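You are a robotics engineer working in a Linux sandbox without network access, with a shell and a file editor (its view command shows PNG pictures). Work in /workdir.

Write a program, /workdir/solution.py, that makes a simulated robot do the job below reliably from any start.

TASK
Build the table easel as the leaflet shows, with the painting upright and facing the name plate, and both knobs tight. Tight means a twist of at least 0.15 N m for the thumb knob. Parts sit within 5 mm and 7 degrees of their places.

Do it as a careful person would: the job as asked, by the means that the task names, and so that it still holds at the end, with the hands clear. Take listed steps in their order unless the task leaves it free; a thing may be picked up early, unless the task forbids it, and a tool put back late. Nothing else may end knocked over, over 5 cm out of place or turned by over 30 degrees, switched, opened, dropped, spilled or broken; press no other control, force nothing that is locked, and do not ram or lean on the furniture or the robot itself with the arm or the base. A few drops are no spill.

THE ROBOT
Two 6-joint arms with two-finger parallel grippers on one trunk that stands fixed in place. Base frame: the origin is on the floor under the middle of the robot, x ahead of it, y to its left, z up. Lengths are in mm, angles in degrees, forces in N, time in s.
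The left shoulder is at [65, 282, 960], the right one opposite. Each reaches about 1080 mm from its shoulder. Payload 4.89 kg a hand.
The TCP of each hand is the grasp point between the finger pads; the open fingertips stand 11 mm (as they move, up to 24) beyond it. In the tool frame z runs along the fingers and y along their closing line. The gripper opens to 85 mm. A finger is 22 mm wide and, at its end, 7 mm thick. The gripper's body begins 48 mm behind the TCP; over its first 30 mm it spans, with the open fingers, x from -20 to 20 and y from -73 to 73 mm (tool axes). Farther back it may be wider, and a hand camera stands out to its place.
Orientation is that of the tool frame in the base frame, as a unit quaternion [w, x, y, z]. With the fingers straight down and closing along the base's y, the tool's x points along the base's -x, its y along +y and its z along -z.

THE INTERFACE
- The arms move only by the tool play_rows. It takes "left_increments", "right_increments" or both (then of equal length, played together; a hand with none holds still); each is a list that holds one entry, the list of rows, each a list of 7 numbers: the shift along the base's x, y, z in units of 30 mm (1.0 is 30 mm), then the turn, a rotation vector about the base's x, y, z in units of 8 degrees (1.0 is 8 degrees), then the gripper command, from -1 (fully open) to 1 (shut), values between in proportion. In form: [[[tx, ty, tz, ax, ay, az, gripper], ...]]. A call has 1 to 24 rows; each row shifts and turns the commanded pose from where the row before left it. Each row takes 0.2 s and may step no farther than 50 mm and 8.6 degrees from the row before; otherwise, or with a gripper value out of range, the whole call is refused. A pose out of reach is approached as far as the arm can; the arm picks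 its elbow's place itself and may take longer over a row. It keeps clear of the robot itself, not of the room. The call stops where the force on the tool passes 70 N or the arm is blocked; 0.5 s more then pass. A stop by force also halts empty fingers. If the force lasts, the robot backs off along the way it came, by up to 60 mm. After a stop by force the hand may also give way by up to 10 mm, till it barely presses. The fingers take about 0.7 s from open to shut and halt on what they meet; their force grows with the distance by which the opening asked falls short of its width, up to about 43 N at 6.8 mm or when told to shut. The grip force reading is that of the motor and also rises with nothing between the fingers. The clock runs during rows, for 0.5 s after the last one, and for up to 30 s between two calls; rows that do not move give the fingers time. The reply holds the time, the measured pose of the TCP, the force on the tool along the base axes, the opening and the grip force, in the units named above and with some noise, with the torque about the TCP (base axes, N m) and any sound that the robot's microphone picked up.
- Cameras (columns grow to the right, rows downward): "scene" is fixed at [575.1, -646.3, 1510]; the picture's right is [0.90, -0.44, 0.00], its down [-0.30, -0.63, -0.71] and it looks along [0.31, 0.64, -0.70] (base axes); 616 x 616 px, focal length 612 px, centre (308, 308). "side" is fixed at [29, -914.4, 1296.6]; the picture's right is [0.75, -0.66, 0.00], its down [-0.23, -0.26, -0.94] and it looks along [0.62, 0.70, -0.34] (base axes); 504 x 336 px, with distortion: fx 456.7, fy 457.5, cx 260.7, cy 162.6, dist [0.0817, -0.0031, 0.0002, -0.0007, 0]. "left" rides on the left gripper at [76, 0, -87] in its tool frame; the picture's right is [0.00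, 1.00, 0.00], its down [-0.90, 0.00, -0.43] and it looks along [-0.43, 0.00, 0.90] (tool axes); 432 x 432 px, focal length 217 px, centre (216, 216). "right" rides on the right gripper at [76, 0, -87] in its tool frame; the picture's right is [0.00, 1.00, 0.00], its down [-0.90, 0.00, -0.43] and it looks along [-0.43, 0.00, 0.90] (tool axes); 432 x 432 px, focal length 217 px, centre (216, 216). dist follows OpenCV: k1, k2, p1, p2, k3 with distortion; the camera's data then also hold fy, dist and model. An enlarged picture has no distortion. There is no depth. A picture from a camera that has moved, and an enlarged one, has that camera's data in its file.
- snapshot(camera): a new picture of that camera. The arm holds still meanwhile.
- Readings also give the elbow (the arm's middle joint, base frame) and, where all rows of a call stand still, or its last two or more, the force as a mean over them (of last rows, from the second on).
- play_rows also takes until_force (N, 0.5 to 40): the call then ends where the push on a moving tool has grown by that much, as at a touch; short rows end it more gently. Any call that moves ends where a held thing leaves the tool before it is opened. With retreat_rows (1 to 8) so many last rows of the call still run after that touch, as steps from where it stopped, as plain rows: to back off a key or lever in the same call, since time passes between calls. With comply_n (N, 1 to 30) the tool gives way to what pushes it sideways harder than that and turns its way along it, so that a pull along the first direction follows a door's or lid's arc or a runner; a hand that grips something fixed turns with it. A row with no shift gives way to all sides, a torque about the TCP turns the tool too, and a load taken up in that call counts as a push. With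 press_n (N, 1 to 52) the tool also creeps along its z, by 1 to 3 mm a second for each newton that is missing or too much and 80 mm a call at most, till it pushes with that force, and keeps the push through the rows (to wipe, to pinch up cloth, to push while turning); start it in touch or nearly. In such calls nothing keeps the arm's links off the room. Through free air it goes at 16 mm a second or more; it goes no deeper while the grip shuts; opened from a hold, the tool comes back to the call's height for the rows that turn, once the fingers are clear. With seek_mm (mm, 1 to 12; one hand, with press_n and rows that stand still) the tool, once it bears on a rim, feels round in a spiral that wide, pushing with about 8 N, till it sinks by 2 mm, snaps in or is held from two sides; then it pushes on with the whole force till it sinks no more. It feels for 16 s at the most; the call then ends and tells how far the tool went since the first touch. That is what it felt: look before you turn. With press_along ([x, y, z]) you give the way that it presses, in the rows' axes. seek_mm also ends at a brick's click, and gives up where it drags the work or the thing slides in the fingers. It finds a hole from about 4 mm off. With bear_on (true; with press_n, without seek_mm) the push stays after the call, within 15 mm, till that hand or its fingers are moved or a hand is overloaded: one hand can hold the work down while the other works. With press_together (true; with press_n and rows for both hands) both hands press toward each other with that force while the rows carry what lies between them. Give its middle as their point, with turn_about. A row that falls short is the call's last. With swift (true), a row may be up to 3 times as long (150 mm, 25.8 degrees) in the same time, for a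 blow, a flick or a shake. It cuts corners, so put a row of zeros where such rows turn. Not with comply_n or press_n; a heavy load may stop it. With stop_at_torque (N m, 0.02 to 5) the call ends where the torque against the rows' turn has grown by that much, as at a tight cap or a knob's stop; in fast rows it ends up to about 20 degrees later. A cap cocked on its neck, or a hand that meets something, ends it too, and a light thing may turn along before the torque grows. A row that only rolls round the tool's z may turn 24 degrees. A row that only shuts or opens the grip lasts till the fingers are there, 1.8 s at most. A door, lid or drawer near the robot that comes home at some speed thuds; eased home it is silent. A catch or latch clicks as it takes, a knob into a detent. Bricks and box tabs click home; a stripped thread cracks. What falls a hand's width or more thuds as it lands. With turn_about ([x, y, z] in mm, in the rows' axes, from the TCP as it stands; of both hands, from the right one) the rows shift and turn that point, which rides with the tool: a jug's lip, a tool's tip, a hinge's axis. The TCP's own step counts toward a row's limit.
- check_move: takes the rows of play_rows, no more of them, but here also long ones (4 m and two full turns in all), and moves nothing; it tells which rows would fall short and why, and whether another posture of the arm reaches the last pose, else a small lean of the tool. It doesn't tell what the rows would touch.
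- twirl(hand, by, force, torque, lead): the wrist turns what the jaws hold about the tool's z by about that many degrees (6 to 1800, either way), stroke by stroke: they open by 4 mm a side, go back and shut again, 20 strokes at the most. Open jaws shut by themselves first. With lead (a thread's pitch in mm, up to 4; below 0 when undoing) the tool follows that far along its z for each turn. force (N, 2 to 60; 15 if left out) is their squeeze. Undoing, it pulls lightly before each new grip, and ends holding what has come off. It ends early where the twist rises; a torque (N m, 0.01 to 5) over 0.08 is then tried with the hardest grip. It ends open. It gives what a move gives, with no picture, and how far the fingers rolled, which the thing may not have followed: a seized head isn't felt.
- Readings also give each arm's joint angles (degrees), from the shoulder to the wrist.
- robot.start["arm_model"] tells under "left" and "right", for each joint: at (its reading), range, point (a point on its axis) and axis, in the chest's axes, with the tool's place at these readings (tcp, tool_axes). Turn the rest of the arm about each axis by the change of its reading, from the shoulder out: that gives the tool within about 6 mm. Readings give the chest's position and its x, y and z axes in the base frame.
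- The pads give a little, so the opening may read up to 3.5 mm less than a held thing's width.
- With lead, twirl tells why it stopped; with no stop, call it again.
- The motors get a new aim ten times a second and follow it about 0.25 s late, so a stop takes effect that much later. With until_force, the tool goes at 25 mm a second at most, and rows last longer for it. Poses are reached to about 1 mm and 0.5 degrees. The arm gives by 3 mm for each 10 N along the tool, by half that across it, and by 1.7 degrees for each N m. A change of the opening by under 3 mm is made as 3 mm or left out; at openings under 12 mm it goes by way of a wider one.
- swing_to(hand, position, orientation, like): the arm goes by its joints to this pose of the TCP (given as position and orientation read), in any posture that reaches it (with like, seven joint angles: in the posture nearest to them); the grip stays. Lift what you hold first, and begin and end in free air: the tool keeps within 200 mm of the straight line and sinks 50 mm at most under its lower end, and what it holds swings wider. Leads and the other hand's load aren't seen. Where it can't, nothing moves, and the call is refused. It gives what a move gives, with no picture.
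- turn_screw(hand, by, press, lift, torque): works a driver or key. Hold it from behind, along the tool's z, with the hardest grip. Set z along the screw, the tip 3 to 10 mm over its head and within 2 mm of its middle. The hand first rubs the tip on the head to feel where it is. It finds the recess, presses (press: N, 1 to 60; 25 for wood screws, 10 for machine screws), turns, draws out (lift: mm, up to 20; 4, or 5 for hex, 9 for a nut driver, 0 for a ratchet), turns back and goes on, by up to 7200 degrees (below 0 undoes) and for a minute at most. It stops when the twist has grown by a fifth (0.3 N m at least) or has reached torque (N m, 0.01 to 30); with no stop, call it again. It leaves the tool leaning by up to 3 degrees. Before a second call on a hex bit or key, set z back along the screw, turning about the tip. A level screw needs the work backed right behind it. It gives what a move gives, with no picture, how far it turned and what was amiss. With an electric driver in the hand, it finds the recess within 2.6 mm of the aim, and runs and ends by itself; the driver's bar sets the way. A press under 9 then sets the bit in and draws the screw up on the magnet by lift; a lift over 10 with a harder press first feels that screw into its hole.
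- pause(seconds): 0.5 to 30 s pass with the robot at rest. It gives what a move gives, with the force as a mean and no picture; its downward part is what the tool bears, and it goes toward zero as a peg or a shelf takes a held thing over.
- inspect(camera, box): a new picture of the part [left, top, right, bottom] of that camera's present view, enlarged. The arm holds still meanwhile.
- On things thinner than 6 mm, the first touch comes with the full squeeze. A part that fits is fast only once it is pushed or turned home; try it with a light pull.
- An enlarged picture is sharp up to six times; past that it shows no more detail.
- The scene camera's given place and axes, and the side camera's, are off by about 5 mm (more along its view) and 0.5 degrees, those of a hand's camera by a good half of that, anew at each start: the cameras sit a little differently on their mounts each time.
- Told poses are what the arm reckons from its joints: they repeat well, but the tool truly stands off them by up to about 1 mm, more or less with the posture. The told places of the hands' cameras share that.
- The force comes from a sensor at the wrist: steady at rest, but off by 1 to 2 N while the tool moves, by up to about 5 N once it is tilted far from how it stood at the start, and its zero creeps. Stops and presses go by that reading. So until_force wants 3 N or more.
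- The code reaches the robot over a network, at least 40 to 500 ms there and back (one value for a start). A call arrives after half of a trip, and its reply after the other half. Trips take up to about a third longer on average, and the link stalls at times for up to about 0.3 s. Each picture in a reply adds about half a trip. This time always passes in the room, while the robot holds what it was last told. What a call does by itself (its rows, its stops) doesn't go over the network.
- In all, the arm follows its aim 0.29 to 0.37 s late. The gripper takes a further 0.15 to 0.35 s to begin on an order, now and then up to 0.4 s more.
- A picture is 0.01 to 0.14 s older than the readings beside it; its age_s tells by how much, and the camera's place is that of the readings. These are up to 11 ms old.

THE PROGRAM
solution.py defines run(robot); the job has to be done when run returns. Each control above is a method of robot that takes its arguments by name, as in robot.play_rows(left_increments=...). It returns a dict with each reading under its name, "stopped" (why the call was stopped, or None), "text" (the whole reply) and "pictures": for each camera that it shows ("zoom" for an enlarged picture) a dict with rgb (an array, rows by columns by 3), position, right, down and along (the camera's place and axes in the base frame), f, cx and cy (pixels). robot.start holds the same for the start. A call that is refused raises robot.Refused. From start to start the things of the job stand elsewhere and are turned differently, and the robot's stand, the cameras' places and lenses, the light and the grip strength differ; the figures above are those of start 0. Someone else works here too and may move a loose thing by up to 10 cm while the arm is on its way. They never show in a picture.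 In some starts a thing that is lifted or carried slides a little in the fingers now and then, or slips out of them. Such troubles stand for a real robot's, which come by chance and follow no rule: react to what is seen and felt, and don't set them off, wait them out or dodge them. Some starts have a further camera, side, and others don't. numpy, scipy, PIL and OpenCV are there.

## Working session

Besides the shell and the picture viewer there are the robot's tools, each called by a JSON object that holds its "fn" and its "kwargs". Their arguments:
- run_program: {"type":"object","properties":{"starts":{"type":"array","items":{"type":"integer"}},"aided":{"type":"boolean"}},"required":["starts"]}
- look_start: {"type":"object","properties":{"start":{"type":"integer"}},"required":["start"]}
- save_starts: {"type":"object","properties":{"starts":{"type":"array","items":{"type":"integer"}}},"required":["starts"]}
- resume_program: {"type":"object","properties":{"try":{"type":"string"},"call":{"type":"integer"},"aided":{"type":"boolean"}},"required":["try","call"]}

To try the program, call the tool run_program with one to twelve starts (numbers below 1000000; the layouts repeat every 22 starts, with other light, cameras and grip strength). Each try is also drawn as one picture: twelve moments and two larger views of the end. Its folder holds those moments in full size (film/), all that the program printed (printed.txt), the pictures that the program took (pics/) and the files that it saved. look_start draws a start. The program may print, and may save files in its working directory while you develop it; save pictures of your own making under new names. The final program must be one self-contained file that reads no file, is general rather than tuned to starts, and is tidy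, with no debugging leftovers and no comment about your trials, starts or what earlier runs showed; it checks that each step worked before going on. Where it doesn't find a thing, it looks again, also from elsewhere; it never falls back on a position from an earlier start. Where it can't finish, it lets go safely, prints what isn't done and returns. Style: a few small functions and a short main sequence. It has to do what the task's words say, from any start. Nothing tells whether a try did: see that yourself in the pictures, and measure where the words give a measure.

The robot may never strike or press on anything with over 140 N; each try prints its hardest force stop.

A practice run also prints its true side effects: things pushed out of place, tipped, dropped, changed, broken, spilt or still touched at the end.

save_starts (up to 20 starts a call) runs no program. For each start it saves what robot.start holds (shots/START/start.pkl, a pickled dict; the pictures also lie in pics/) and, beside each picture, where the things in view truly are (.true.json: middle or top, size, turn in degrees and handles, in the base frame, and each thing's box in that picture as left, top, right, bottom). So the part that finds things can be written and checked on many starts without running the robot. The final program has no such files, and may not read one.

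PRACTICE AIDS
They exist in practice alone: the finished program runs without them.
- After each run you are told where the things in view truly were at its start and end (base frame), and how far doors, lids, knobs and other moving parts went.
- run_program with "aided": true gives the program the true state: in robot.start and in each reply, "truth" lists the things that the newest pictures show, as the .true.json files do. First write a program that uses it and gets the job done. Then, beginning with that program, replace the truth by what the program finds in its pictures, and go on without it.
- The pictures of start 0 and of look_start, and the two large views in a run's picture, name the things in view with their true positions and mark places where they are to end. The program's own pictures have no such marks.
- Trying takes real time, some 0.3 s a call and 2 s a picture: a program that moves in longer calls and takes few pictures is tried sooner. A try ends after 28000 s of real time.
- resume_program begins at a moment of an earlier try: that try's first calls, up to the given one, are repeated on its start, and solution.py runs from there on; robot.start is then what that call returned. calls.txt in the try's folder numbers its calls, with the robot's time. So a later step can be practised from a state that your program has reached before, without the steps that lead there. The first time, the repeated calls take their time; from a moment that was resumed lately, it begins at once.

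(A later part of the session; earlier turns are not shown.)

```bash
cd /workdir/dev && cat d_plan.py
```

```text
# ---------------------------------------------------------------- planning

SOCKET = 6.0                             # the sockets' floor above the table
# The leaflet's steps in order: each part's seat in the base's frame.
SEATS = {
    'post 1': (SPAN, POST_LINE, SOCKET), 'post 2': (-SPAN, POST_LINE, SOCKET),
    'collar 1': (SPAN, POST_LINE, 30), 'collar 2': (-SPAN, POST_LINE, 30),
    'ledge': (0, POST_LINE, 50),
    'painting': (0, POST_LINE, 56),
    'bar': (0, POST_LINE, 137),
    'rail': (0, POST_LINE, SOCKET + SHOULDER),
    'knob 1': (SPAN, POST_LINE, SOCKET + SHOULDER + 12), 'knob 2': (-SPAN, POST_LINE, SOCKET + SHOULDER + 12),
    'crest': (0, POST_LINE, SOCKET + SHOULDER + 3),
    'plate': (0, SLOT_LINE, 20),
}
# Heights above the table at which a part's underside is clear of everything that it goes onto.
ENTRY = {'post': 30, 'painting': 68, 'crest': SOCKET + SHOULDER + 12, 'plate': 30}
ENTRY.update(dict.fromkeys(('collar', 'ledge', 'bar', 'rail', 'knob'), SOCKET + 186))
# Turns about z under which a part looks the same.
ALIKE = {'post': (0, 90, 180, 270), 'collar': (0, 90, 180, 270), 'knob': range(0, 360, 30),
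         'ledge': (0, 180), 'bar': (0, 180), 'rail': (0, 180), 'crest': (0, 180)}
FLAT = ('collar', 'knob', 'ledge', 'bar', 'rail')
LIFT = 30.0


class Grip:
    """Where the tool stands in a part's frame, the width that it holds, and how awkward that is."""

    def __init__(self, point, yaw, lean, width, depth=None, floor=2.5, cost=0.0):
        s, c = abs(np.sin(np.radians(lean))), np.cos(np.radians(lean))
        if depth is None:                # as deep as the floor allows
            depth = (point[2] - floor - 11 * s) / c
        self.T = tool(point, yaw, lean) @ shift(z=depth - fingertip(width))
        self.lean, self.width, self.open = lean, width, min(width + 18, 85)
        self.cost = cost + abs(lean) / 10


def bar_grips(width, height):
    return [Grip((x, 0, height / 2), yaw, lean, width, cost=abs(x) / 20)
            for x in (0, -20, 20, -45, 45) for yaw in (0, 180) for lean in (0, 15, 30, -15, -30)]


def hole_grips(kind, y, hole):
    """Grips for dragging: a corner of one finger in a square hole, the other finger outside."""
    half, grips = SIZE[kind] / 2, []
    for end, lean in product((1, -1), (25, 35, 42)):
        s, c = np.sin(np.radians(lean)), np.cos(np.radians(lean))
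        for out, wall in ((end * X, half[0] - SPAN), (Y, half[1] - y), (-Y, half[1] + y)):
            width = wall - hole / 2
            for ahead in (np.cross(out, Z), np.cross(Z, out)):
                corner = ((end * SPAN, y, 2 * half[2] + 1.2 - hole * s * c) + out * (wall - width / 2)
                          + ahead * hole * (s * s - 0.5))
                yaw = np.degrees(np.arctan2(ahead[1], ahead[0]))
                grips.append(Grip(corner + 11 * (c * ahead + s * Z), yaw, lean, width, 0, cost=40 / width))
                grips[-1].open = width + 8
    return grips


GRIPS = {
    'post': [Grip((0, 0, SHOULDER - 18), yaw, lean, 14, 14) for yaw in ALIKE['post'] for lean in (0, 15, 30, 40)],
    'collar': [Grip((0, 0, 12), yaw, lean, 28) for yaw in ALIKE['collar'] for lean in (0, 20, 35, 42, -35, -42)],
    'knob': [Grip((0, 0, 11), yaw, lean, 26, floor=4 - abs(lean) / 25)
             for yaw in ALIKE['knob'] for lean in (0, 20, 38, -35)],
    'ledge': bar_grips(42, 18), 'bar': bar_grips(28, 16), 'rail': bar_grips(26, 12),
    'painting': [Grip((x, 0, 77), yaw, lean, 6, 13, cost=abs(x) / 20)
                 for x in (0, -30, 30) for yaw in (0, 180) for lean in (0, 15, 30)],
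    'crest': [Grip((0, 0, 42), yaw, lean, 12, 12) for yaw in (0, 180) for lean in (0, 15, 30, 40)]
    + [Grip((0, 0, 36), yaw, lean, 50, 10, cost=6) for yaw in (90, 270) for lean in (0, 25)],
    'plate': [Grip((0, 0, 25), 90, lean, 70, floor=13) for lean in (15, 22, 30, 40)]
    + [Grip((0, 0, 25), 270, -36, 70, floor=13)],
}
DRAGS = {'base': hole_grips('base', POST_LINE, 15), 'ledge': hole_grips('ledge', 0, 15.4),
         'bar': hole_grips('bar', 0, 15.4)}


# Points at which a fallen part may be pinched.
PINCHES = {kind: [(x, 0, SIZE[kind][2] / 2) for x in (0, -35, 35, -65, 65)] for kind in ('ledge', 'bar', 'rail')}
PINCHES |= {'post': [(0, 0, z) for z in (155, 140, 120, 90, 55, 20)], 'collar': [(0, 0, 10)], 'knob': [(0, 0, 11)],
            'crest': [(0, 0, 36)], 'plate': [(0, 0, 20)], 'painting': list(product((0, -54, 54), [0], (79, 45, 11)))}
# Turns that lay a part on the table in ways that it keeps, the most useful first, or on an edge to sink flat from.
RESTS = dict.fromkeys(FLAT, (0 * X, 90 * Y, -90 * Y, 90 * X, -90 * X, 180 * X, 50 * X, -50 * X))
RESTS |= {'post': RESTS['bar'][1:5], 'crest': (90 * X, -90 * X), 'plate': (0 * X, -90 * X, 90 * X, 180 * X)}
# The floors of the slots in which the painting can stand while the hand changes its grip.
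SLOTS = {'ledge': (0, 0, 6), 'panel block': (0, 35, 6)}
PAD = np.array([(x, 0, -z) for x, z in product(range(-10, 11, 2), range(1, 28, 2)) if abs(x) < z + 8])


@cache
def pinches(kind):
    """Tool poses in a part's frame, from all round it, each with the width that it holds."""
    poses, middle = [], Z * SIZE[kind][2] / 2
    for axis, frame in enumerate((turn(90 * Z), np.eye(4), turn(90 * X))):
        width = SIZE[kind][axis]
        for point, yaw, lean in product(PINCHES[kind] if width < 76 else [], (0, 180), range(0, 360, 15)):
            centre = np.where(np.arange(3) == axis, middle, point)
            poses.append((shift(*centre) @ frame @ tool((0, 0, 0), yaw, lean) @ shift(z=11 - fingertip(width)), width))
    return poses


def free_grips(kind, places):
    """Grips that suit a part in each of these places (pose, solids), as deep as what bears it allows."""
    body, margin = Solids([Part(kind, np.eye(4))]), min(2.2, SIZE[kind].min() / 5)
    for T, width in pinches(kind):
        upward = [pose[2, :3] @ T[:3, 2] for pose, _ in places]
        if max(upward) > (0.05 if kind == 'painting' else -0.4):
            continue
        for pose, solids in places * 2:
            room = solids.clearance(placed(pose @ T, np.r_[gripper(width), gripper(width + 8)]))
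            T = inv(pose) @ over(pose @ T, max(0, margin - room))
        pads = [carry(T, PAD + (0, side * (width / 2 - 1.5), fingertip(width))) for side in (1, -1)]
        cover = 4 * min((body.distance(pad) < 0).sum() for pad in pads)
        balls = np.vstack([placed(inv(pose) @ over(pose @ T, up), gripper(width + 4))
                           for (pose, _), up in product(places, (0, 12, 24))])
        if cover > 15 and (body.distance(balls[:, :3]) > balls[:, 3] + 1).all():
            cost = 300 / cover + norm(T[:3, 3] - Z * SIZE[kind][2] / 2) / 25 + sum(12 * (1 + u) ** 2 for u in upward)
            grip = Grip((0, 0, 0), 0, 0, width, 0, cost=cost + 10)
            grip.T = T
            yield grip


def strain(hand, poses, solids, opening):
    """How awkward these tool poses are for the arm; infinite if out of reach or in collision."""
    angles = [joints(hand.side, T) for T in poses]
    if any(q is None for q in angles):
        return np.inf
    room = min(hand.room(T, solids, opening) for T in poses)
    elbow, roll = np.degrees(min(q[2] for q in angles)), np.degrees(max(abs(q[5]) for q in angles))
    return np.inf if room < 2 else max(0, 35 - elbow) / 5 + (roll / 110) ** 3 + max(0, 6 - room)


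def plan_carry(cell, part, goal, rise, before, after, seating=True):
    """The best (cost, hand, grip, goal) to lift a part from among 'before' and lower it among 'after'.

    Without 'before', only the setting down is planned.
    """
    plain = not before or (upright(part.T) and upright(goal))
    best, grips = (np.inf, None, None, None), GRIPS[part.kind] if plain else []
    if not (seating and (plain or part.kind in (*FLAT, 'painting'))):
        grips = [*grips, *free_grips(part.kind, [(part.T, before), (goal, after)])]
    for grip, hand in product(grips, cell.hands):
        if grip.cost >= best[0] or (seating and part.kind == 'knob' and grip.lean):
            continue
        cost = grip.cost
        if before:
            cost += strain(hand, [over(part.T @ grip.T, z) for z in (0, LIFT)], before, grip.open)
        for yaw in ALIKE.get(part.kind, (0,)) if seating and before else (0,):
            if cost < best[0]:
                end = goal @ turn(yaw * Z)
                poses = [shift(z=z) @ end @ grip.T for z in np.linspace(0, rise, int(rise / 35) + 2)]
                total = cost + strain(hand, poses, after, min(grip.width + 8, 85))
                best = min(best, (total, hand, grip, end), key=lambda option: option[0])
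    return best


def plan_seating(cell, name, site, away=(), source=None):
    """plan_carry for a step, with the easel built up to it on this site and some parts away."""
    part, done = cell.parts[name], list(SEATS)[:list(SEATS).index(name)]
    built = [Part('base', site)] + [Part(cell.parts[n].kind, site @ shift(*SEATS[n])) for n in done]
    solids = Solids(built + cell.others(part, *away, *(cell.parts[n] for n in done + ['base'])))
    rise = ENTRY[part.kind] - SEATS[name][2] + 22
    source = source or (None if part in away else part)
    return plan_carry(cell, source or part, site @ shift(*SEATS[name]), rise, source and solids, solids)


def plan_drag(cell, part, goal, away=()):
    """The best (cost, hand, grip) to drag a part to the goal by one of its holes."""
    path, solids = [part.T] + line(part.T, goal, 30, 10), cell.solids(but=[part, *away])
    path += [shift(z=15) @ part.T, shift(z=15) @ goal]
    options = [(grip.cost + strain(hand, [T @ grip.T for T in path], solids, grip.open), hand, grip)
               for grip, hand in product(DRAGS[part.kind], cell.hands)]
    return min([(np.inf, None, None)] + options, key=lambda option: option[0])


def sweep(part, goal):
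    """The room that a part takes on its way to the goal."""
    return Solids([Part(part.kind, T) for T in [part.T] + line(part.T, goal, 20, 8)])


def reach(point):
    """How far a point lies from the nearer shoulder."""
    return np.hypot(point[0] - 60, abs(point[1]) - 420)


def on_table(cell, points, margin):
    return ((points[..., :2] > cell.table[0] + margin) & (points[..., :2] < cell.table[1] - margin)).all()


def choose_site(cell):
    """Where both arms can work on the base, and the parts that have to make way for it."""
    base, options = cell.parts['base'], []
    others = cell.others(base)
    outlines = [part.points() for part in others]
    spots = [shift(x, y, TABLE) @ turn((heading(base.T) + yaw) * Z)
             for x, y, yaw in product(range(660, 841, 20), range(-160, 161, 20), range(-90, 91, 15))]
    for site in [base.T] + spots:
        posts = carry(site, [SEATS['post 1'], SEATS['post 2']])
        left, right = (norm(posts[:, :2] - (60, y), axis=1) for y in (420, -420))
        stretch = max(left.mean(), right.mean(), np.minimum(left, right).max())
        if stretch > 870 or not on_table(cell, Part('base', site).points(), 8):
            continue
        swept = sweep(base, site)
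        tower = Solids([Part('rail', site @ shift(y=POST_LINE))])
        away = [part for part, outline in zip(others, outlines) if swept.distance(outline).min() < 10
                or (part.kind in FLAT and tower.distance(part.at()[None])[0] < 70)]
        if all(part.kind in FLAT for part in away):
            d, r = gap(base.T, site)
            cost = 10 * len(away) + norm(d) / 50 + norm(r) / 30 + max(0, max(stretch, right.max()) - 830) / 8
            options.append((cost, site, away))
    best, tried = (np.inf, None, None), 0
    for cost, site, away in sorted(options, key=lambda option: option[0]):
        if site is not base.T:
            cost += plan_drag(cell, base, site, away)[0]
        for name in ('plate', 'knob 1', 'knob 2', 'painting', 'crest', *list(SEATS)[:5], 'bar', 'rail'):
            if cost < best[0]:
                step = plan_seating(cell, name, site, away)[0]
                if np.isinf(step) and cell.parts[name].kind in FLAT:
                    step = 10 + plan_seating(cell, name, site, [*away, cell.parts[name]])[0]
                cost += step * 0.5
        best = min(best, (cost, site, away), key=lambda option: option[0])
        tried += np.isfinite(best[0])
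        if tried >= 12:
            break
    if best[1] is None:
        raise Trouble('there is no place for the base within reach of both arms')
    return best[1:]


def resting(kind, way):
    """A part turned this way and laid on the table's plane, with its middle over the origin."""
    part = Part(kind, turn(way))
    return shift(*-part.middle()[:2], TABLE - part.points()[:, 2].min()) @ part.T


def sunk_flat(part):
    """A part as it comes to lie after it is let go."""
    flat = shift(*part.middle()[:2], TABLE) @ turn(heading(part.T) * Z)
    return Part(part.kind, flat) if 0.2 < part.T[2, 2] < 0.9 else part


def free_spots(cell, part, lane, rest):
    """A part at places on the table, nearest first, that are free and off the lane."""
    taken, here = cell.solids(but=[part]), part.middle()
    pitch, margin, yaws = (25, 24, range(0, 360, 30)) if upright(rest) else (60, 45, range(0, 360, 45))
    if part.kind == 'knob' and upright(rest) and upright(part.T):
        yaws = (heading(part.T),)
    spots = [(np.hypot(x - here[0], y - here[1]) + abs((yaw - heading(part.T) + 180) % 360 - 180) / 2, x, y, yaw)
             for x, y, yaw in product(range(600, 976, pitch), range(-650, 651, pitch), yaws)]
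    for _, x, y, yaw in sorted(spots):
        spot = Part(part.kind, shift(x, y) @ turn(yaw * Z) @ rest)
        if reach((x, y)) < 940 and on_table(cell, spot.points(), margin):
            if min(taken.distance(spot.points()).min(), lane.distance(spot.points()).min()) > margin:
                yield spot


def can_turn(cell, part, rest, solids):
    """Whether a hand can take the part so as to lay it down in this way."""
    grips = free_grips(part.kind, [(part.T, solids), (rest, Solids([]))])
    return any(strain(hand, [part.T @ grip.T], solids, grip.open) < np.inf for grip in grips for hand in cell.hands)


def racks(cell):
    """The painting as it may stand in a slot, upright or on any other edge."""
    slots = [cell.parts[holder].T @ shift(*floor - TABLE * Z) for holder, floor in SLOTS.items()]
    return [Part('painting', slot @ turn(yaw * Z) @ resting('painting', roll * Y))
            for roll, slot, yaw in product((0, 90, -90, 180), slots, (0, 180))]


def shows_front(painting):
    """Whether the hands can see the painting's front, and so tell its top."""
    return painting.T[0, 1] > -0.5 and painting.T[2, 1] < 0.5


def plan_racking(cell, part, solids):
    """The first (spot, hand, grip) of the fewest moves into slots that make the painting ready to be seated."""
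    spots, queue = racks(cell), [(part, None)] * can_turn(cell, part, part.T, solids)
    for source, first in queue:
        for spot in [spot for spot in spots if shows_front(source) or shows_front(spot)]:
            _, hand, grip, _ = plan_carry(cell, source, spot.T, LIFT, solids, solids, seating=False)
            if hand:
                spots.remove(spot)
                queue.append((spot, first or (spot.T, hand, grip)))
                if upright(spot.T) and plan_seating(cell, 'painting', cell.parts['base'].T, source=spot)[1]:
                    return queue[-1][1]
    return None, None, None


def plan_relocation(cell, name, site, lane):
    """The (spot, hand, grip) that brings a part nearest to being seated; no hand means a drag, no spot a slide."""
    part, solids = cell.parts[name], cell.solids(but=[cell.parts[name]])
    if name == 'painting':
        return plan_racking(cell, part, solids)
    outlines = np.vstack([other.points() for other in cell.others(part)])
    rests = [resting(part.kind, way) for way in RESTS[part.kind]]
    rests = [rest for rest in rests if (upright(rest) and upright(part.T)) or can_turn(cell, part, rest, solids)]
    wishes = (lambda spot: upright(spot.T) and plan_seating(cell, name, site, source=spot)[0] < 9,
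              lambda spot: plan_seating(cell, name, site, source=spot)[1],
              lambda spot: not upright(spot.T) and can_turn(cell, spot, resting(part.kind, 0 * X), solids),
              lambda spot: norm(spot.middle() - part.middle()) > 50 and norm(spot.middle()[:2] - (60, 0)) < 800)
    for wish, rest in product(wishes, rests):
        for spot in islice((spot for spot in free_spots(cell, part, lane, rest) if wish(sunk_flat(spot))), 150):
            _, hand, grip, _ = plan_carry(cell, part, spot.T, LIFT, solids, solids, seating=False)
            if hand or (part.kind in DRAGS and upright(part.T) and upright(spot.T)
                        and sweep(part, spot.T).distance(outlines).min() > 8 and plan_drag(cell, part, spot.T)[1]):
                return spot.T, hand, grip
    return None, None, None


def presses(part):
    """Tool poses in a lying part's frame that set the fingertips on its top, each with its opening."""
    size, up = SIZE[part.kind], abs(part.T[2, :3]).argmax()
    along = np.where(np.arange(3) == up, 0, size).argmax()
    z, y = np.eye(3)[up] * np.sign(part.T[2, up]), np.eye(3)[along]
    face, opening = shift(*Z * size[2] / 2 + z * size[up] / 2), 80 if size[along] > 100 else 0
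    face[:3, :3] = np.c_[np.cross(y, z), y, z]
    spots = ((0, 0), (5, 0), (-5, 0), (0, size[along] / 9), (0, -size[along] / 9))
    for spot, lean, yaw in product(spots, (0, 25, -25, 40), (0, 180, 90, 270)):
        if yaw % 180 == 0 or opening == 0 or part.kind == 'painting':
            spread = opening if yaw % 180 == 0 else 0.7 * opening
            yield face @ tool((*spot, abs(lean) / 8), yaw, lean) @ shift(z=-fingertip(spread)), spread


def slide_goal(cell, part, solids):
    """A test of where a part's slide may end: in the open, or if it is too wide to span, over the table's edge."""
    points, middle = part.points(), part.middle()
    brink = Solids.front + 3 + np.ptp(points[:, 0]) / 6

    @cache
    def can_rack(y):
        return plan_racking(cell, Part(part.kind, shift(brink + 3 - middle[0], y - middle[1]) @ part.T), solids)[1]

    def over_edge(here):
        y = 30 * round(here[1] / 30)
        return (brink, y, here[2]) if norm(here[:2] - (brink, y)) < 7 and can_rack(y) else None

    def in_open(here):
        flat = (points - middle + here) * (1, 1, 0) + (TABLE + 8) * Z
        return here if solids.distance(flat).min() > 24 and on_table(cell, flat, 10) and reach(here) < 860 else None

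    return over_edge if part.kind == 'painting' and part.lies_flat() else in_open


def slide_path(cell, part, solids):
    """Poses by which a part slides round the solids to where it can be gripped; none if it is hemmed in."""
    points, middle, goal = part.points(), part.middle(), slide_goal(cell, part, solids)
    room, length = min(2, solids.distance(points).min() - 0.5), part.T[:3, SIZE[part.kind].argmax()]
    steps = 8 * turn(np.degrees(np.arctan2(length[1], length[0])) * Z)[:3, :2]
    top = part.T[:3, abs(part.T[2, :3]).argmax()]
    downhill = steps.T @ top / top[2]
    queue, seen = [(0, (0, 0), [])], set()
    while queue:
        cost, node, path = heappop(queue)
        if node in seen:
            continue
        seen.add(node)
        here = middle + steps @ node
        spare = solids.distance(points + here - middle).min()
        if path and (spare < room or not on_table(cell, here, 12)):
            continue
        if path and (end := goal(here)) is not None:
            return [shift(*place - middle) @ part.T for place in (*path, end)]
        cramped = (max(0, 100 - solids.distance(here[None] + 130 * Z)[0]) + max(0, reach(here) - 880)
                   + 3 * max(0, 18 - spare) + 40 * (not on_table(cell, here, 50)))
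        for step in product((-1, 0, 1), repeat=2):
            price = 3 * norm(step) + cramped / 5 + 15 * max(0, downhill @ step - 2)
            heappush(queue, (cost + price, tuple(np.add(node, step)), [*path, tuple(here)]))
    return []


def plan_slide(cell, part, path):
    """The (poses, hand, tool pose in the part's frame, opening) that slide a part farthest along a path."""
    solids = cell.solids(but=[part])
    options = [(list(takewhile(lambda T: hand.room(T @ press, solids, opening) > 3, path)), hand, press, opening)
               for (press, opening), hand in product(presses(part), cell.hands)]
    best = max(options, key=lambda option: len(option[0]))
    if len(best[0]) < 2:
        raise Trouble(f'the {part.kind} is out of reach')
    return best


def plan_shove(cell, part):
    """The (hand, tool pose, push) by which shut fingers send a leaning part onto the bare table; None if none do."""
    solids, everything, points, options = cell.solids(but=[part]), cell.solids(), part.points(), []
    flat, room = points * (1, 1, 0) + (TABLE + 3) * Z, min(0, solids.distance(points).min()) - 1.5
    for yaw in range(0, 360, 10):
        way, across = turn(yaw * Z)[:3, :2].T
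        free = takewhile(lambda d: solids.distance(points + d * way).min() > room
                         and on_table(cell, part.middle() + d * way, 25), range(0, 260, 10))
        length = next((d for d in free if solids.distance(flat + d * way).min() > 3), None)
        if length is not None:
            behind = points[(points - part.middle()) @ way < 0]
            back = behind[np.argsort(abs((behind - part.middle()) @ across))[:4]]
            square = abs(way @ part.T[:3, :3]).max() / norm(part.T[:2, :3], axis=0)[abs(way @ part.T[:3, :3]).argmax()]
            options.append((length + 600 * (1 - square), yaw, length + 25, way, back.mean(0)))
    for _, yaw, length, way, back in sorted(options):
        heights = np.arange(TABLE + 3, back[2] - 1, 3)
        for height, lean, roll, hand in product(heights, (0, 20, -20), (90, 270, 0, 180), cell.hands):
            start = tool((*(back - 20 * way)[:2], height + abs(lean) / 8), yaw + roll, lean) @ shift(z=-fingertip(0))
            if hand.room(start, everything, 0) > 2 and all(
                    hand.room(shift(*d * way) @ start, solids, 0) > 2 for d in range(length, 0, -10)):
                return hand, start, length * way
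    return None
```

```bash
cd /workdir/dev && cat e_lost.py g_main.py; cat t_log.py t_job.py t_force.py t_x.py
```

```text
# ---------------------------------------------------------------- finding a part that has fallen

# The searched space: mm a cell, mm to either side, number of heights, number of edge directions.
VOXEL, FIELD, LEVELS, WAYS = 3, 252, 48, 8


def ground_edges(view, ground, others):
    """How clear an edge of each direction is in the view, laid onto the table's plane; known edges left out."""
    pixels, known = view.project(ground), np.zeros(view.rgb.shape[:2], np.uint8)
    for part in others:
        known[tuple(np.rint(view.project(visible_edges(part, view, others)[0])).astype(int).T[::-1])] = 1
    known = cv2.remap(cv2.dilate(known, None, iterations=2), pixels.astype(np.float32), None, cv2.INTER_NEAREST)
    dx, dy = np.gradient(cv2.GaussianBlur(view.sample(pixels), None, 0.8), axis=(0, 1))
    xx, xy, yy = (cv2.GaussianBlur((a * b).sum(2), None, 1.0) for a, b in ((dx, dx), (dx, dy), (dy, dy)))
    angles = np.arange(WAYS) * 2 * np.pi / WAYS
    across = np.maximum([(yy - xx) * np.cos(a) - 2 * xy * np.sin(a) - 0.6 * (xx + yy) for a in angles], 0)
    return (255 * across / (across + 8 * np.median(xx + yy) + 4) * (1 - known)).astype(np.uint8)


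def strange_edges(views, centre, others):
    """Edges round a point that stand off the table and belong to no known part: [direction, height, x, y]."""
    steps, volume = np.arange(-FIELD, FIELD) + 0.5, []
    ground = centre + np.dstack([*np.meshgrid(steps, steps, indexing='ij'), np.zeros((2 * FIELD, 2 * FIELD))])
    maps = np.array([ground_edges(view, ground, others) for view in views])
    maps -= maps.min(0)
    for z in np.arange(LEVELS) * VOXEL:
        planes = []
        for view, edges in zip(views, maps):
            x, y, height = view.eye[:3, 3] - centre
            warp = np.c_[(1 - z / height) * np.eye(2), z / height * (np.array([y, x]) + FIELD)]
            planes.append([cv2.dilate(cv2.warpAffine(e, warp, e.shape), None)[1::VOXEL, 1::VOXEL] for e in edges])
        volume.append(np.sort(planes, axis=0)[(len(views) - 1) // 2])
    return maximum_filter(np.stack(volume, 1), (1, 3, 3, 3))


def attitude_steps(kind):
    """A turn that lays the part's length along x, and fine enough steps of roll, pitch and yaw (degrees)."""
    length = SIZE[kind].max()
    steps = (30, 10, 3) if length > 150 else (22.5, 15, 6) if length > 100 else (22.5, 22.5, 15)
    return turn((90 if kind == 'post' else 0) * Y), steps


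def rough_poses(kind, volume, centre):
    """Poses that lay a part's upper edges on the strange edges: the best level ones, and distinct leaning ones."""
    level, (roll, pitch, yaw) = attitude_steps(kind)
    samples, found = EDGES[kind][::max(4, len(EDGES[kind]) // 220)], []
    windows = sliding_window_view(np.pad(volume, ((0, 0), (0, 44), (0, 0), (0, 0))), (13, 86, 86), (1, 2, 3))
    steepest = 40 if yaw < 5 else 90
    for r, p in product(np.arange(0, 360, roll), np.arange(-steepest, steepest + 1, pitch)):
        T = turn(p * Y) @ turn(r * X) @ level @ shift(z=-SIZE[kind][2] / 2)
        T = shift(z=-carry(T, samples[:, :3])[:, 2].min()) @ T
        points, ways = carry(T, samples[:, :3]), samples[:, 3:6] @ T[:3, :3].T
        low, high = np.sort([samples[:, k:k + 3] @ T[2, :3] for k in (6, 9)], axis=0)
        upper = (high > 0.2) & ((low < 0.1) | (samples[:, 12] == 0)) & (abs(ways[:, 2]) < 0.8 * norm(ways, axis=1))
        upper &= ~Solids([Part(kind, T)]).hide(2000 * Z, points)
        for angle in np.arange(0, 360, yaw):
            R = turn(angle * Z)
            x, y, z = np.rint(carry(R, points[upper]) / VOXEL).astype(int).T
            way = np.arctan2(ways[upper, 1], ways[upper, 0]) + np.radians(angle)
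            way = np.rint(way * WAYS / np.pi).astype(int) % WAYS
            score = windows[way, z, x + 41, y + 41, ::2].sum(0, dtype=np.uint16)
            k, i, j = np.unravel_index(score.argmax(), score.shape)
            place = centre + VOXEL * np.array([i - 42.5, j - 42.5, 2 * k])
            found.append((int(score[k, i, j]) - 70 * len(x), shift(*place) @ R @ T))
    found.sort(key=lambda option: -option[0])
    level, leaning = {}, []
    for _, T in found:
        if abs(T[2, :3]).max() > 0.9999:
            level.setdefault(tuple(np.rint(T[2, :3])), T)
        elif len(leaning) < 10:
            box = carry(T, OUTLINE[kind][::5])
            leaning += [T] * all(Solids([Part(kind, old)]).distance(box).max() > 5 for old in leaning)
    return [*level.values(), *leaning]


def borne(part, others):
    """Whether a part's middle lies over the places where it touches the table or other parts."""
    own, theirs = (np.vstack([carry(p.T, EDGES[p.kind][::3, :3]) for p in group]) for group in ([part], others))
    own = own[np.minimum(Solids(others).distance(own), own[:, 2] - TABLE) < 3]
    touching = np.r_[own, theirs[Solids([part]).distance(theirs) < 3]]
    return ((touching - part.middle()) @ circle(1, 0).T).max(0, initial=-9).min() > -5


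def stands_out(part, views):
    """Whether the views show another colour on a part than on the table round it."""
    core = (part.points() + part.middle()) / 2
    ring = np.r_[part.middle()[:2], TABLE] + np.vstack([circle(r, 0) for r in (50, 90, 130)])
    inner, outer = (np.median([view.sample(view.project(points)) for view in views], axis=1) for points in (core, ring))
    return norm(np.median(2 * np.log(inner / outer), axis=0) @ HUES / SPREAD) > 0.7


def settle(part, views, others, scale):
    """Fits a part in all six freedoms, and gives the number of its visible edge points and how credible it is."""
    level, steps = attitude_steps(part.kind)
    along = (part.T @ inv(level))[:3, 0]
    side = np.cross(Z + 0.01 * X, along) / norm(np.cross(Z + 0.01 * X, along))
    turns = [twist(axis=0.7 * scale * step * axis, about=part.middle())
             for step, axis in zip(steps, (along, side, np.cross(along, side)))]
    fit(part, views, others, [twist(5 * scale * e) for e in (X, Y, Z)] + turns, 2)
    core = part.middle() + np.outer((-0.3, 0, 0.3), SIZE[part.kind].max() * along)
    solids = Solids(other for other in others if 3 * SIZE[other.kind].max() > SIZE[part.kind].max()
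                    and (other.kind != 'post' or part.kind == 'post'))
    if solids.distance(core).min() < -1 or part.points()[:, 2].min() < TABLE - 3.5:
        return 0, 0.0
    doubt = 0.08 * (not borne(part, others)) + 0.15 * (not stands_out(part, views))
    return sum(len(visible_edges(part, view, others)[0]) for view in views), match(part, views, others) - doubt


def blank_out(volume, centre, points):
    """Clears the strange edges round these points, at all heights."""
    for i, j in np.rint((points - centre)[:, :2] / VOXEL + FIELD / VOXEL).astype(int).clip(3):
        volume[:, :, i - 3:i + 4, j - 3:j + 4] = 0


def aligned(view, part, others):
    """The view shifted by the little that its camera's place is off, as judged by a part that it shows."""
    guess, view = copy(part), copy(view)
    fit(guess, [view], others, [twist(1.5 * view.eye[:3, k]) for k in (0, 1)], 1)
    view.eye = part.T @ inv(guess.T) @ view.eye
    return view


def painted(part, views, others):
    """How well the views show the painting's flowers, sun and soil where its pose has them; 0 from behind."""
    paint = np.array([(-42, -3, 54), (-9, -3, 42), (36, -3, 62), (0, -3, 12), (40, -3, 12)])
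    points, contrasts = carry(part.T, np.r_[paint, paint * (-1, 1, -1) + 90 * Z]), []
    for view in views:
        eye = view.eye[:3, 3]
        if (part.middle() - eye) @ part.T[:3, 1] > 0.15 * norm(part.middle() - eye):
            seen = (view.shows(points) & ~Solids(others).hide(eye, points)).reshape(2, -1).all(0)
            blue = np.log(view.sample(view.project(points))[:, 2]).reshape(2, -1)
            contrasts += list((blue[1] - blue[0])[seen])
    return np.median(contrasts) - 0.15 if contrasts else 0.0


def best_flip(part, views, others, expected):
    """Of the half turns of a part the one that the views bear out; in doubt the nearest to what is expected."""
    options = []
    for axis in (0 * X, 180 * X, 180 * Y, 180 * Z):
        flip = Part(part.kind, part.T @ turn(axis, Z * SIZE[part.kind][2] / 2))
        count, quality = settle(flip, views, others, 0.5)
        bonus = painted(flip, views, others) if part.kind == 'painting' else 0
        bonus += 0.012 * (flip.T * expected)[:3, :3].sum()
        options.append((count * (quality - 0.28 + bonus), quality, flip))
    return max(options, key=lambda option: option[0])[1:]


def merit(part, views, others, scale):
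    count, quality = settle(part, views, others, scale)
    return count * (quality - 0.45) if count > 100 else -1e9


def find_fallen(last, guesses, views, centre, others, slack):
    """Yields a part in the poses near a point that the views bear out, or nearly so with some slack."""
    volume, least = strange_edges(views, centre, others), (0.72 if SIZE[last.kind].max() > 100 else 0.62) - slack
    for _ in range(2):
        parts = [Part(last.kind, T) for T in guesses + rough_poses(last.kind, volume, centre)]
        parts.sort(key=lambda part: -merit(part, views, others, 1.0))
        options = [(part, [aligned(view, part, others) for view in views]) for part in parts[:5]]
        part, trued = max(options, key=lambda option: merit(*option, others, 0.5))
        quality, part = best_flip(part, trued, others, last.T)
        if quality > least and sum(match(part, [view], others) > 0.6 - slack for view in trued) > 1:
            yield bedded(part, others)
        blank_out(volume, centre, np.vstack([part.points() for part in parts]))
        guesses = []


def bedded(part, others):
    """The part laid level and onto what bears it, as far as that lies within the doubt of a fit."""
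    kind, middle = part.kind, Z * SIZE[part.kind][2] / 2
    if kind in ('collar', 'rail') and part.T[2, 2] < 0:
        part.T = part.T @ turn(180 * X, middle)
    if kind == 'knob' and abs(part.T[2, 2]) < 0.99:
        part.T = part.T @ turn(-np.degrees(np.arctan2(*part.T[2, :2])) * Z)
    axis = abs(part.T[2, :3]).argmax()
    level = Part(kind, turn(np.degrees(np.cross(part.T[:3, axis], Z)) / part.T[2, axis], part.middle()) @ part.T)
    if norm(level.points() - part.points(), axis=1).max() < 2.2:
        part = level
    tops = [other.points()[:, 2].max() for other in others if Solids([other]).distance(part.points()).min() < 4]
    drop = min(part.points()[:, 2].min() - np.array([TABLE, *tops]), key=abs)
    return Part(kind, shift(z=-drop * (abs(drop) < 2.5)) @ part.T)


# ---------------------------------------------------------------- the whole job

def clear_hands(cell):
    """Puts back whatever is held, and takes both hands away from the table."""
    for hand in cell.hands:
        if hand.held:
            put_down(hand, hand.source)
    for hand in sorted(cell.hands, key=lambda hand: -norm((hand.aim - hand.home)[:3, 3])):
        hand.travel(hand.home)
        hand.open(85)


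def see_through(cell, step, *names):
    """Does a step; after a mishap it looks over the table anew, finds what has strayed and tries again."""
    for _ in range(6):
        try:
            return step(cell, *names)
        except Trouble as trouble:
            print(f'Trying again: {trouble}.')
            strays = {name: cell.parts[name] for name in SEATS if name in names or cell.parts[name] is trouble.lost}
            clear_hands(cell)
            take_stock(cell, strays)
            for name, last in strays.items():
                search(cell, name, last)
            if names and in_seat(cell, *names):
                return cell.seated.extend(names)
    raise Trouble('the same step went wrong six times')


def run(robot):
    cell = Cell(robot)
    try:
        for hand in cell.hands:
            calibrate(hand)
        take_stock(cell)
        see_through(cell, place_base)
        for name in SEATS:
            see_through(cell, install, name)
        clear_hands(cell)
        print('The easel is built.')
    except (Trouble, robot.Refused) as trouble:
        print(f'Not done: {", ".join(name for name in SEATS if name not in cell.seated)} ({trouble}).')
        with suppress(Trouble, robot.Refused):
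            clear_hands(cell)


import pickle, time as _time
np.set_printoptions(precision=2, suppress=True, linewidth=170)
_print, _log = print, []


def print(*a):
    text = ' '.join(map(str, a))
    if not _log:
        _log.append(open('log.txt', 'w'))
    _log[0].write(text + '\n'); _log[0].flush()
    if text.startswith(('Trying', 'Not done', 'The easel')):
        _print(text[:200])


DEV = dict(truth={}, n=0, cell=None, depth=0, fits=[], calls=0)


def _true_of(part):
    best = None
    for t in DEV['truth'].values():
        if NAMES.get(t['name']) == part.kind:
            d = norm(np.array(t['centre']) - part.middle())
            if best is None or d < best[0]:
                best = (d, t)


class Spy:
    def __init__(self, robot):
        self._r, self.start, self.Refused = robot, robot.start, robot.Refused
        self._note(robot.start)

    def _note(self, reply):
        if reply.get('truth'):
            DEV['truth'] = dict(enumerate(reply['truth']))

    def __getattr__(self, name):
        def call(**kw):
            if _time.time() - DEV.setdefault('t0', _time.time()) > globals().get('LIMIT', 1e9):
                raise SystemError('time limit of the harness')
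            reply = getattr(self._r, name)(**kw)
            DEV['calls'] += 1
            self._note(reply)
            if reply.get('stopped'):
                h = 'left' if 'left_increments' in kw or kw.get('hand') == 'left' else 'right'
                print('      [%d] stop:' % DEV['calls'], reply['stopped'][:70], 'F', reply.get(h + '_force'), 'M', reply.get(h + '_moment'), 'op', reply.get(h + '_opening'))
            if name == 'twirl':
                print('   twirl', reply['fingers rolled'], reply['strokes'], reply['stopped'], reply['time_s'], reply[kw['hand'] + '_position'])
            if 'sound' in reply.get('text', '').lower() or 'thud' in reply.get('text', ''):
                print('      [%d] heard:' % DEV['calls'], [l for l in reply['text'].splitlines() if 'sound' in l.lower() or 'thud' in l])
            return reply
        return call


_fit = fit


def fit(part, views, others, freedoms, *a, **kw):
    before = part.T
    q = _fit(part, views, others, freedoms, *a, **kw)
    import sys
    caller = sys._getframe(1).f_code.co_name
    if caller == '<genexpr>': caller = sys._getframe(2).f_code.co_name
    if caller == 'refit':
        caller = sys._getframe(2).f_code.co_name
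        d, r = gap(before, part.T)
        t = _true_of(part)
        err = (part.middle() - t['centre']) if t else None
        DEV['n'] += 1
        print('    fit#%d [%d] t=%.0f %s %s q=%.2f moved' % (DEV['n'], DEV['calls'], DEV['cell'].readings.get('time_s', 0), caller, part.kind, q), d, r, 'err', err, t and 'yaw %.1f/%s z%s' % (heading(part.T), t['yaw'], t['foot_top_z']))
        im = overlay(views[0], [part], others, 2 if views[0].rgb.shape[0] < 500 else 1)
        cv2.imwrite('f%03d_%s.jpg' % (DEV['n'], part.kind.replace(' ', '')), im[:, :, ::-1])
        DEV['fits'].append(dict(n=DEV['n'], caller=caller, kind=part.kind, before=before, after=part.T, q=q, views=[dump(v) for v in views],
                                others=[(o.kind, o.T) for o in others], freedoms=np.array(freedoms), truth=t))
    return q


def save_state(cell, tag):
    state = dict(parts={n: (p.kind, p.T) for n, p in cell.parts.items()}, table=cell.table, seated=list(cell.seated), calls=DEV['calls'], start={k: v for k, v in cell.robot.start.items()},
                 hands=[dict(aim=h.aim, lens=h.lens, mount=h.mount, opening=h.opening, asked=h.asked, picture={k: v for k, v in h.picture.items()}) for h in cell.hands])
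    pickle.dump(state, open('state_%s.pkl' % tag.replace(' ', ''), 'wb'))
    print('== state', tag, 'call', DEV['calls'], 't', cell.readings.get('time_s'), 'real %.0f' % ((_time.time() - DEV.get('t0', 0)) / 60))


_follow = Hand.follow


def _logged_follow(self, poses, rest=0, **options):
    r = _follow(self, poses, rest, **options)
    d, w = gap(self.aim, self.pose())
    if (norm(d) > 1.2 or norm(w) > 0.4) and (rest or options) or norm(d) > 6:
        print('      [%d] off aim' % DEV['calls'], d, w, 'rest', rest, options, 'F', self.reading('force'))
    return r


Hand.follow = _logged_follow


_peck, _install, _take_stock, _pick, _drag, _see, _choose = peck, install, take_stock, pick, drag, see_through, choose_site


def peck(hand, above, seat):
    h = _peck(hand, above, seat)
    print('   peck above seat %.1f' % (h - seat[2, 3]))
    return h


_shortfall = shortfall


def shortfall(hand, seat):
    h = _shortfall(hand, seat)
    print('   shortfall %.1f' % h)
    return h


def pick(hand, part, grip):
    print('  pick', part.kind, hand.name, 'lean', 180 - _tilt(part.T @ grip.T), 'w', round(grip.width), 'cost %.1f' % grip.cost, 'at', part.at(), round(heading(part.T)))
    return _pick(hand, part, grip)


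def drag(cell, part, goal):
    print('  drag', part.kind, part.at(), round(heading(part.T)), '->', goal[:2, 3], round(heading(goal)))
    return _drag(cell, part, goal)


def take_stock(cell, strays=()):
    DEV['n'] += 1
    if cell.parts:
        cv2.imwrite('f%03d_lost.jpg' % DEV['n'], cell.look().rgb[:, :, ::-1])
        for t in DEV['truth'].values():
            if t['name'] in NAMES and (t.get('tilt') or 0) > 3:
                print('   TILTED', t)
        save_state(cell, 'lost%d' % DEV['n'])
    try:
        _take_stock(cell, strays)
    finally:
        errs = [(round(norm(p.middle() - _true_of(p)['centre']), 1), n) for n, p in cell.parts.items() if _true_of(p)]
        print('  stock', sorted(errs)[::-1][:4], len(cell.parts), 'table', None if cell.table is None else cell.table.ravel())


def see_through(cell, step, *names):
    _see(cell, step, *names)
    save_state(cell, names[0] if names else 'site')


_find_fallen, _plan_relocation, _put_down = find_fallen, plan_relocation, put_down
DEV['finds'] = []


def _tilt(T):
    return round(float(np.degrees(np.arccos(np.clip(T[2, 2], -1, 1)))))


def find_fallen(last, guesses, views, centre, others, slack):
    t0 = _time.process_time()
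    ts = [t for t in DEV['truth'].values() if NAMES.get(t['name']) == last.kind and all(norm(o.middle() - t['centre']) > 8 for o in others if o.kind == last.kind)]
    t = ts[0] if ts else None
    gen = _find_fallen(last, guesses, views, centre, others, slack)
    while True:
        part = next(gen, None)
        DEV['n'] += 1
        print('  find#%d [%d] %s %s at' % (DEV['n'], DEV['calls'], 'far' if slack else 'near', last.kind), centre[:2].round(), '->', part and 'tilt %d q %.2f err %s' % (_tilt(part.T), match(part, views, others), t and (part.middle() - t['centre']).round(1)),
              'true', t and (t['centre'], t.get('tilt'), t['foot_top_z'][0]), 'cpu %.0f' % (_time.process_time() - t0))
        cv2.imwrite('f%03d_find.jpg' % DEV['n'], np.hstack([overlay(v, [part] if part else [], others) for v in views])[:, :, ::-1])
        DEV['finds'].append(dict(n=DEV['n'], kind=last.kind, last=last.T, guesses=guesses, views=[dump(v) for v in views], centre=centre, others=[(o.kind, o.T) for o in others], t=t, found=part and part.T, slack=slack))
        pickle.dump(DEV['finds'], open('finds.pkl', 'wb'))
        if part is None:
            return
        yield part


_plan_shove = plan_shove


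def plan_shove(cell, part):
    t0 = _time.process_time()
    r = _plan_shove(cell, part)
    print('  shove', part.kind, r and (r[0].name, r[1][:3, 3].round(), r[2].round()), 'cpu %.0f' % (_time.process_time() - t0))
    return r


def plan_relocation(cell, name, site, lane):
    t0 = _time.process_time()
    save_state(cell, 'reloc%d' % DEV['n'])
    spot, hand, grip = _plan_relocation(cell, name, site, lane)
    print('  relocate', name, 'tilt', _tilt(cell.parts[name].T), '->', 'slide' if spot is None else (_tilt(spot), spot[:3, 3].round()), 'cpu %.0f' % (_time.process_time() - t0))
    return spot, hand, grip


_plan_slide = plan_slide


def put_down(hand, spot):
    _put_down(hand, spot)
    t = _true_of(hand.cell.parts['painting'])
    print('  put down; painting true', t and (t['centre'], t.get('tilt'), t['foot_top_z']))


def plan_slide(cell, part, path):
    t0 = _time.process_time()
    r = _plan_slide(cell, part, path)
    print('  slide', part.kind, r[1].name, len(r[0]), 'steps', part.middle().round(), '->', Part(part.kind, r[0][-1]).middle().round(), 'turn', gap(part.T, r[0][-1])[1].round(), 'cpu %.0f' % (_time.process_time() - t0))
    return r


_run, _Cell = run, Cell


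class Cell(_Cell):
    def __init__(self, robot):
        super().__init__(robot)
        DEV['cell'] = self


def run(robot):
    try:
        _run(Spy(robot))
    except BaseException:
        import traceback
        print(traceback.format_exc())
        raise
    finally:
        pickle.dump(DEV['fits'], open('fits.pkl', 'wb'))

_insert = insert
DEV['dropped'] = set()


def insert(hand, name, yaw):
    cell = hand.cell
    rng = DEV.setdefault('rng', np.random.default_rng(int(abs(cell.robot.start['left_position'][0] * 10 + cell.robot.start['right_position'][1] * 1000))))
    chance = DEV.setdefault('chance', CHANCE[int(rng.integers(len(CHANCE)))] if isinstance(CHANCE, list) else CHANCE)
    if name not in DEV['dropped'] and rng.random() < chance.get(kind_of(name), 0):
        DEV['dropped'].add(name)
        near = shift(z=22) @ seat_and_mouth(cell, name)[1] @ turn(yaw * Z) @ inv(hand.hold)
        route = hand.route(near)
        k = int(rng.integers(2, max(4, min(18, len(route) - 2))))
        path = ([hand.aim] + route)[:k + 4]
        k = max(1, len(path) - 4)
        rows = [[*(d / 30).tolist(), *(r / 8).tolist(), 1 if i < k else 1 - min(85, hand.opening + 8) / 42.5] for i, (d, r) in enumerate(map(gap, path, path[1:]))]
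        hand.note(cell.robot.play_rows(**{f'{hand.name}_increments': [rows]}))
        hand.aim = hand.pose()
        part, hand.held = hand.held, None
        hand.open(85)
        print('FORCED DROP', name, 'row', k, 'of', len(route), part.middle())
        raise Trouble(f'forced drop of {name}', part)
    DEV['dropped'].add(name)
    return _insert(hand, name, yaw)


_see2 = see_through


def see_through(cell, step, *names):
    _see2(cell, step, *names)
    if names and names[0] == LAST:
        raise Trouble('harness ends here')

CHANCE, LAST, LIMIT = [{'painting': 1, 'bar': 1}, {'painting': 1, 'bar': 1}, {'bar': 1}], 'bar', 80 * 60
```

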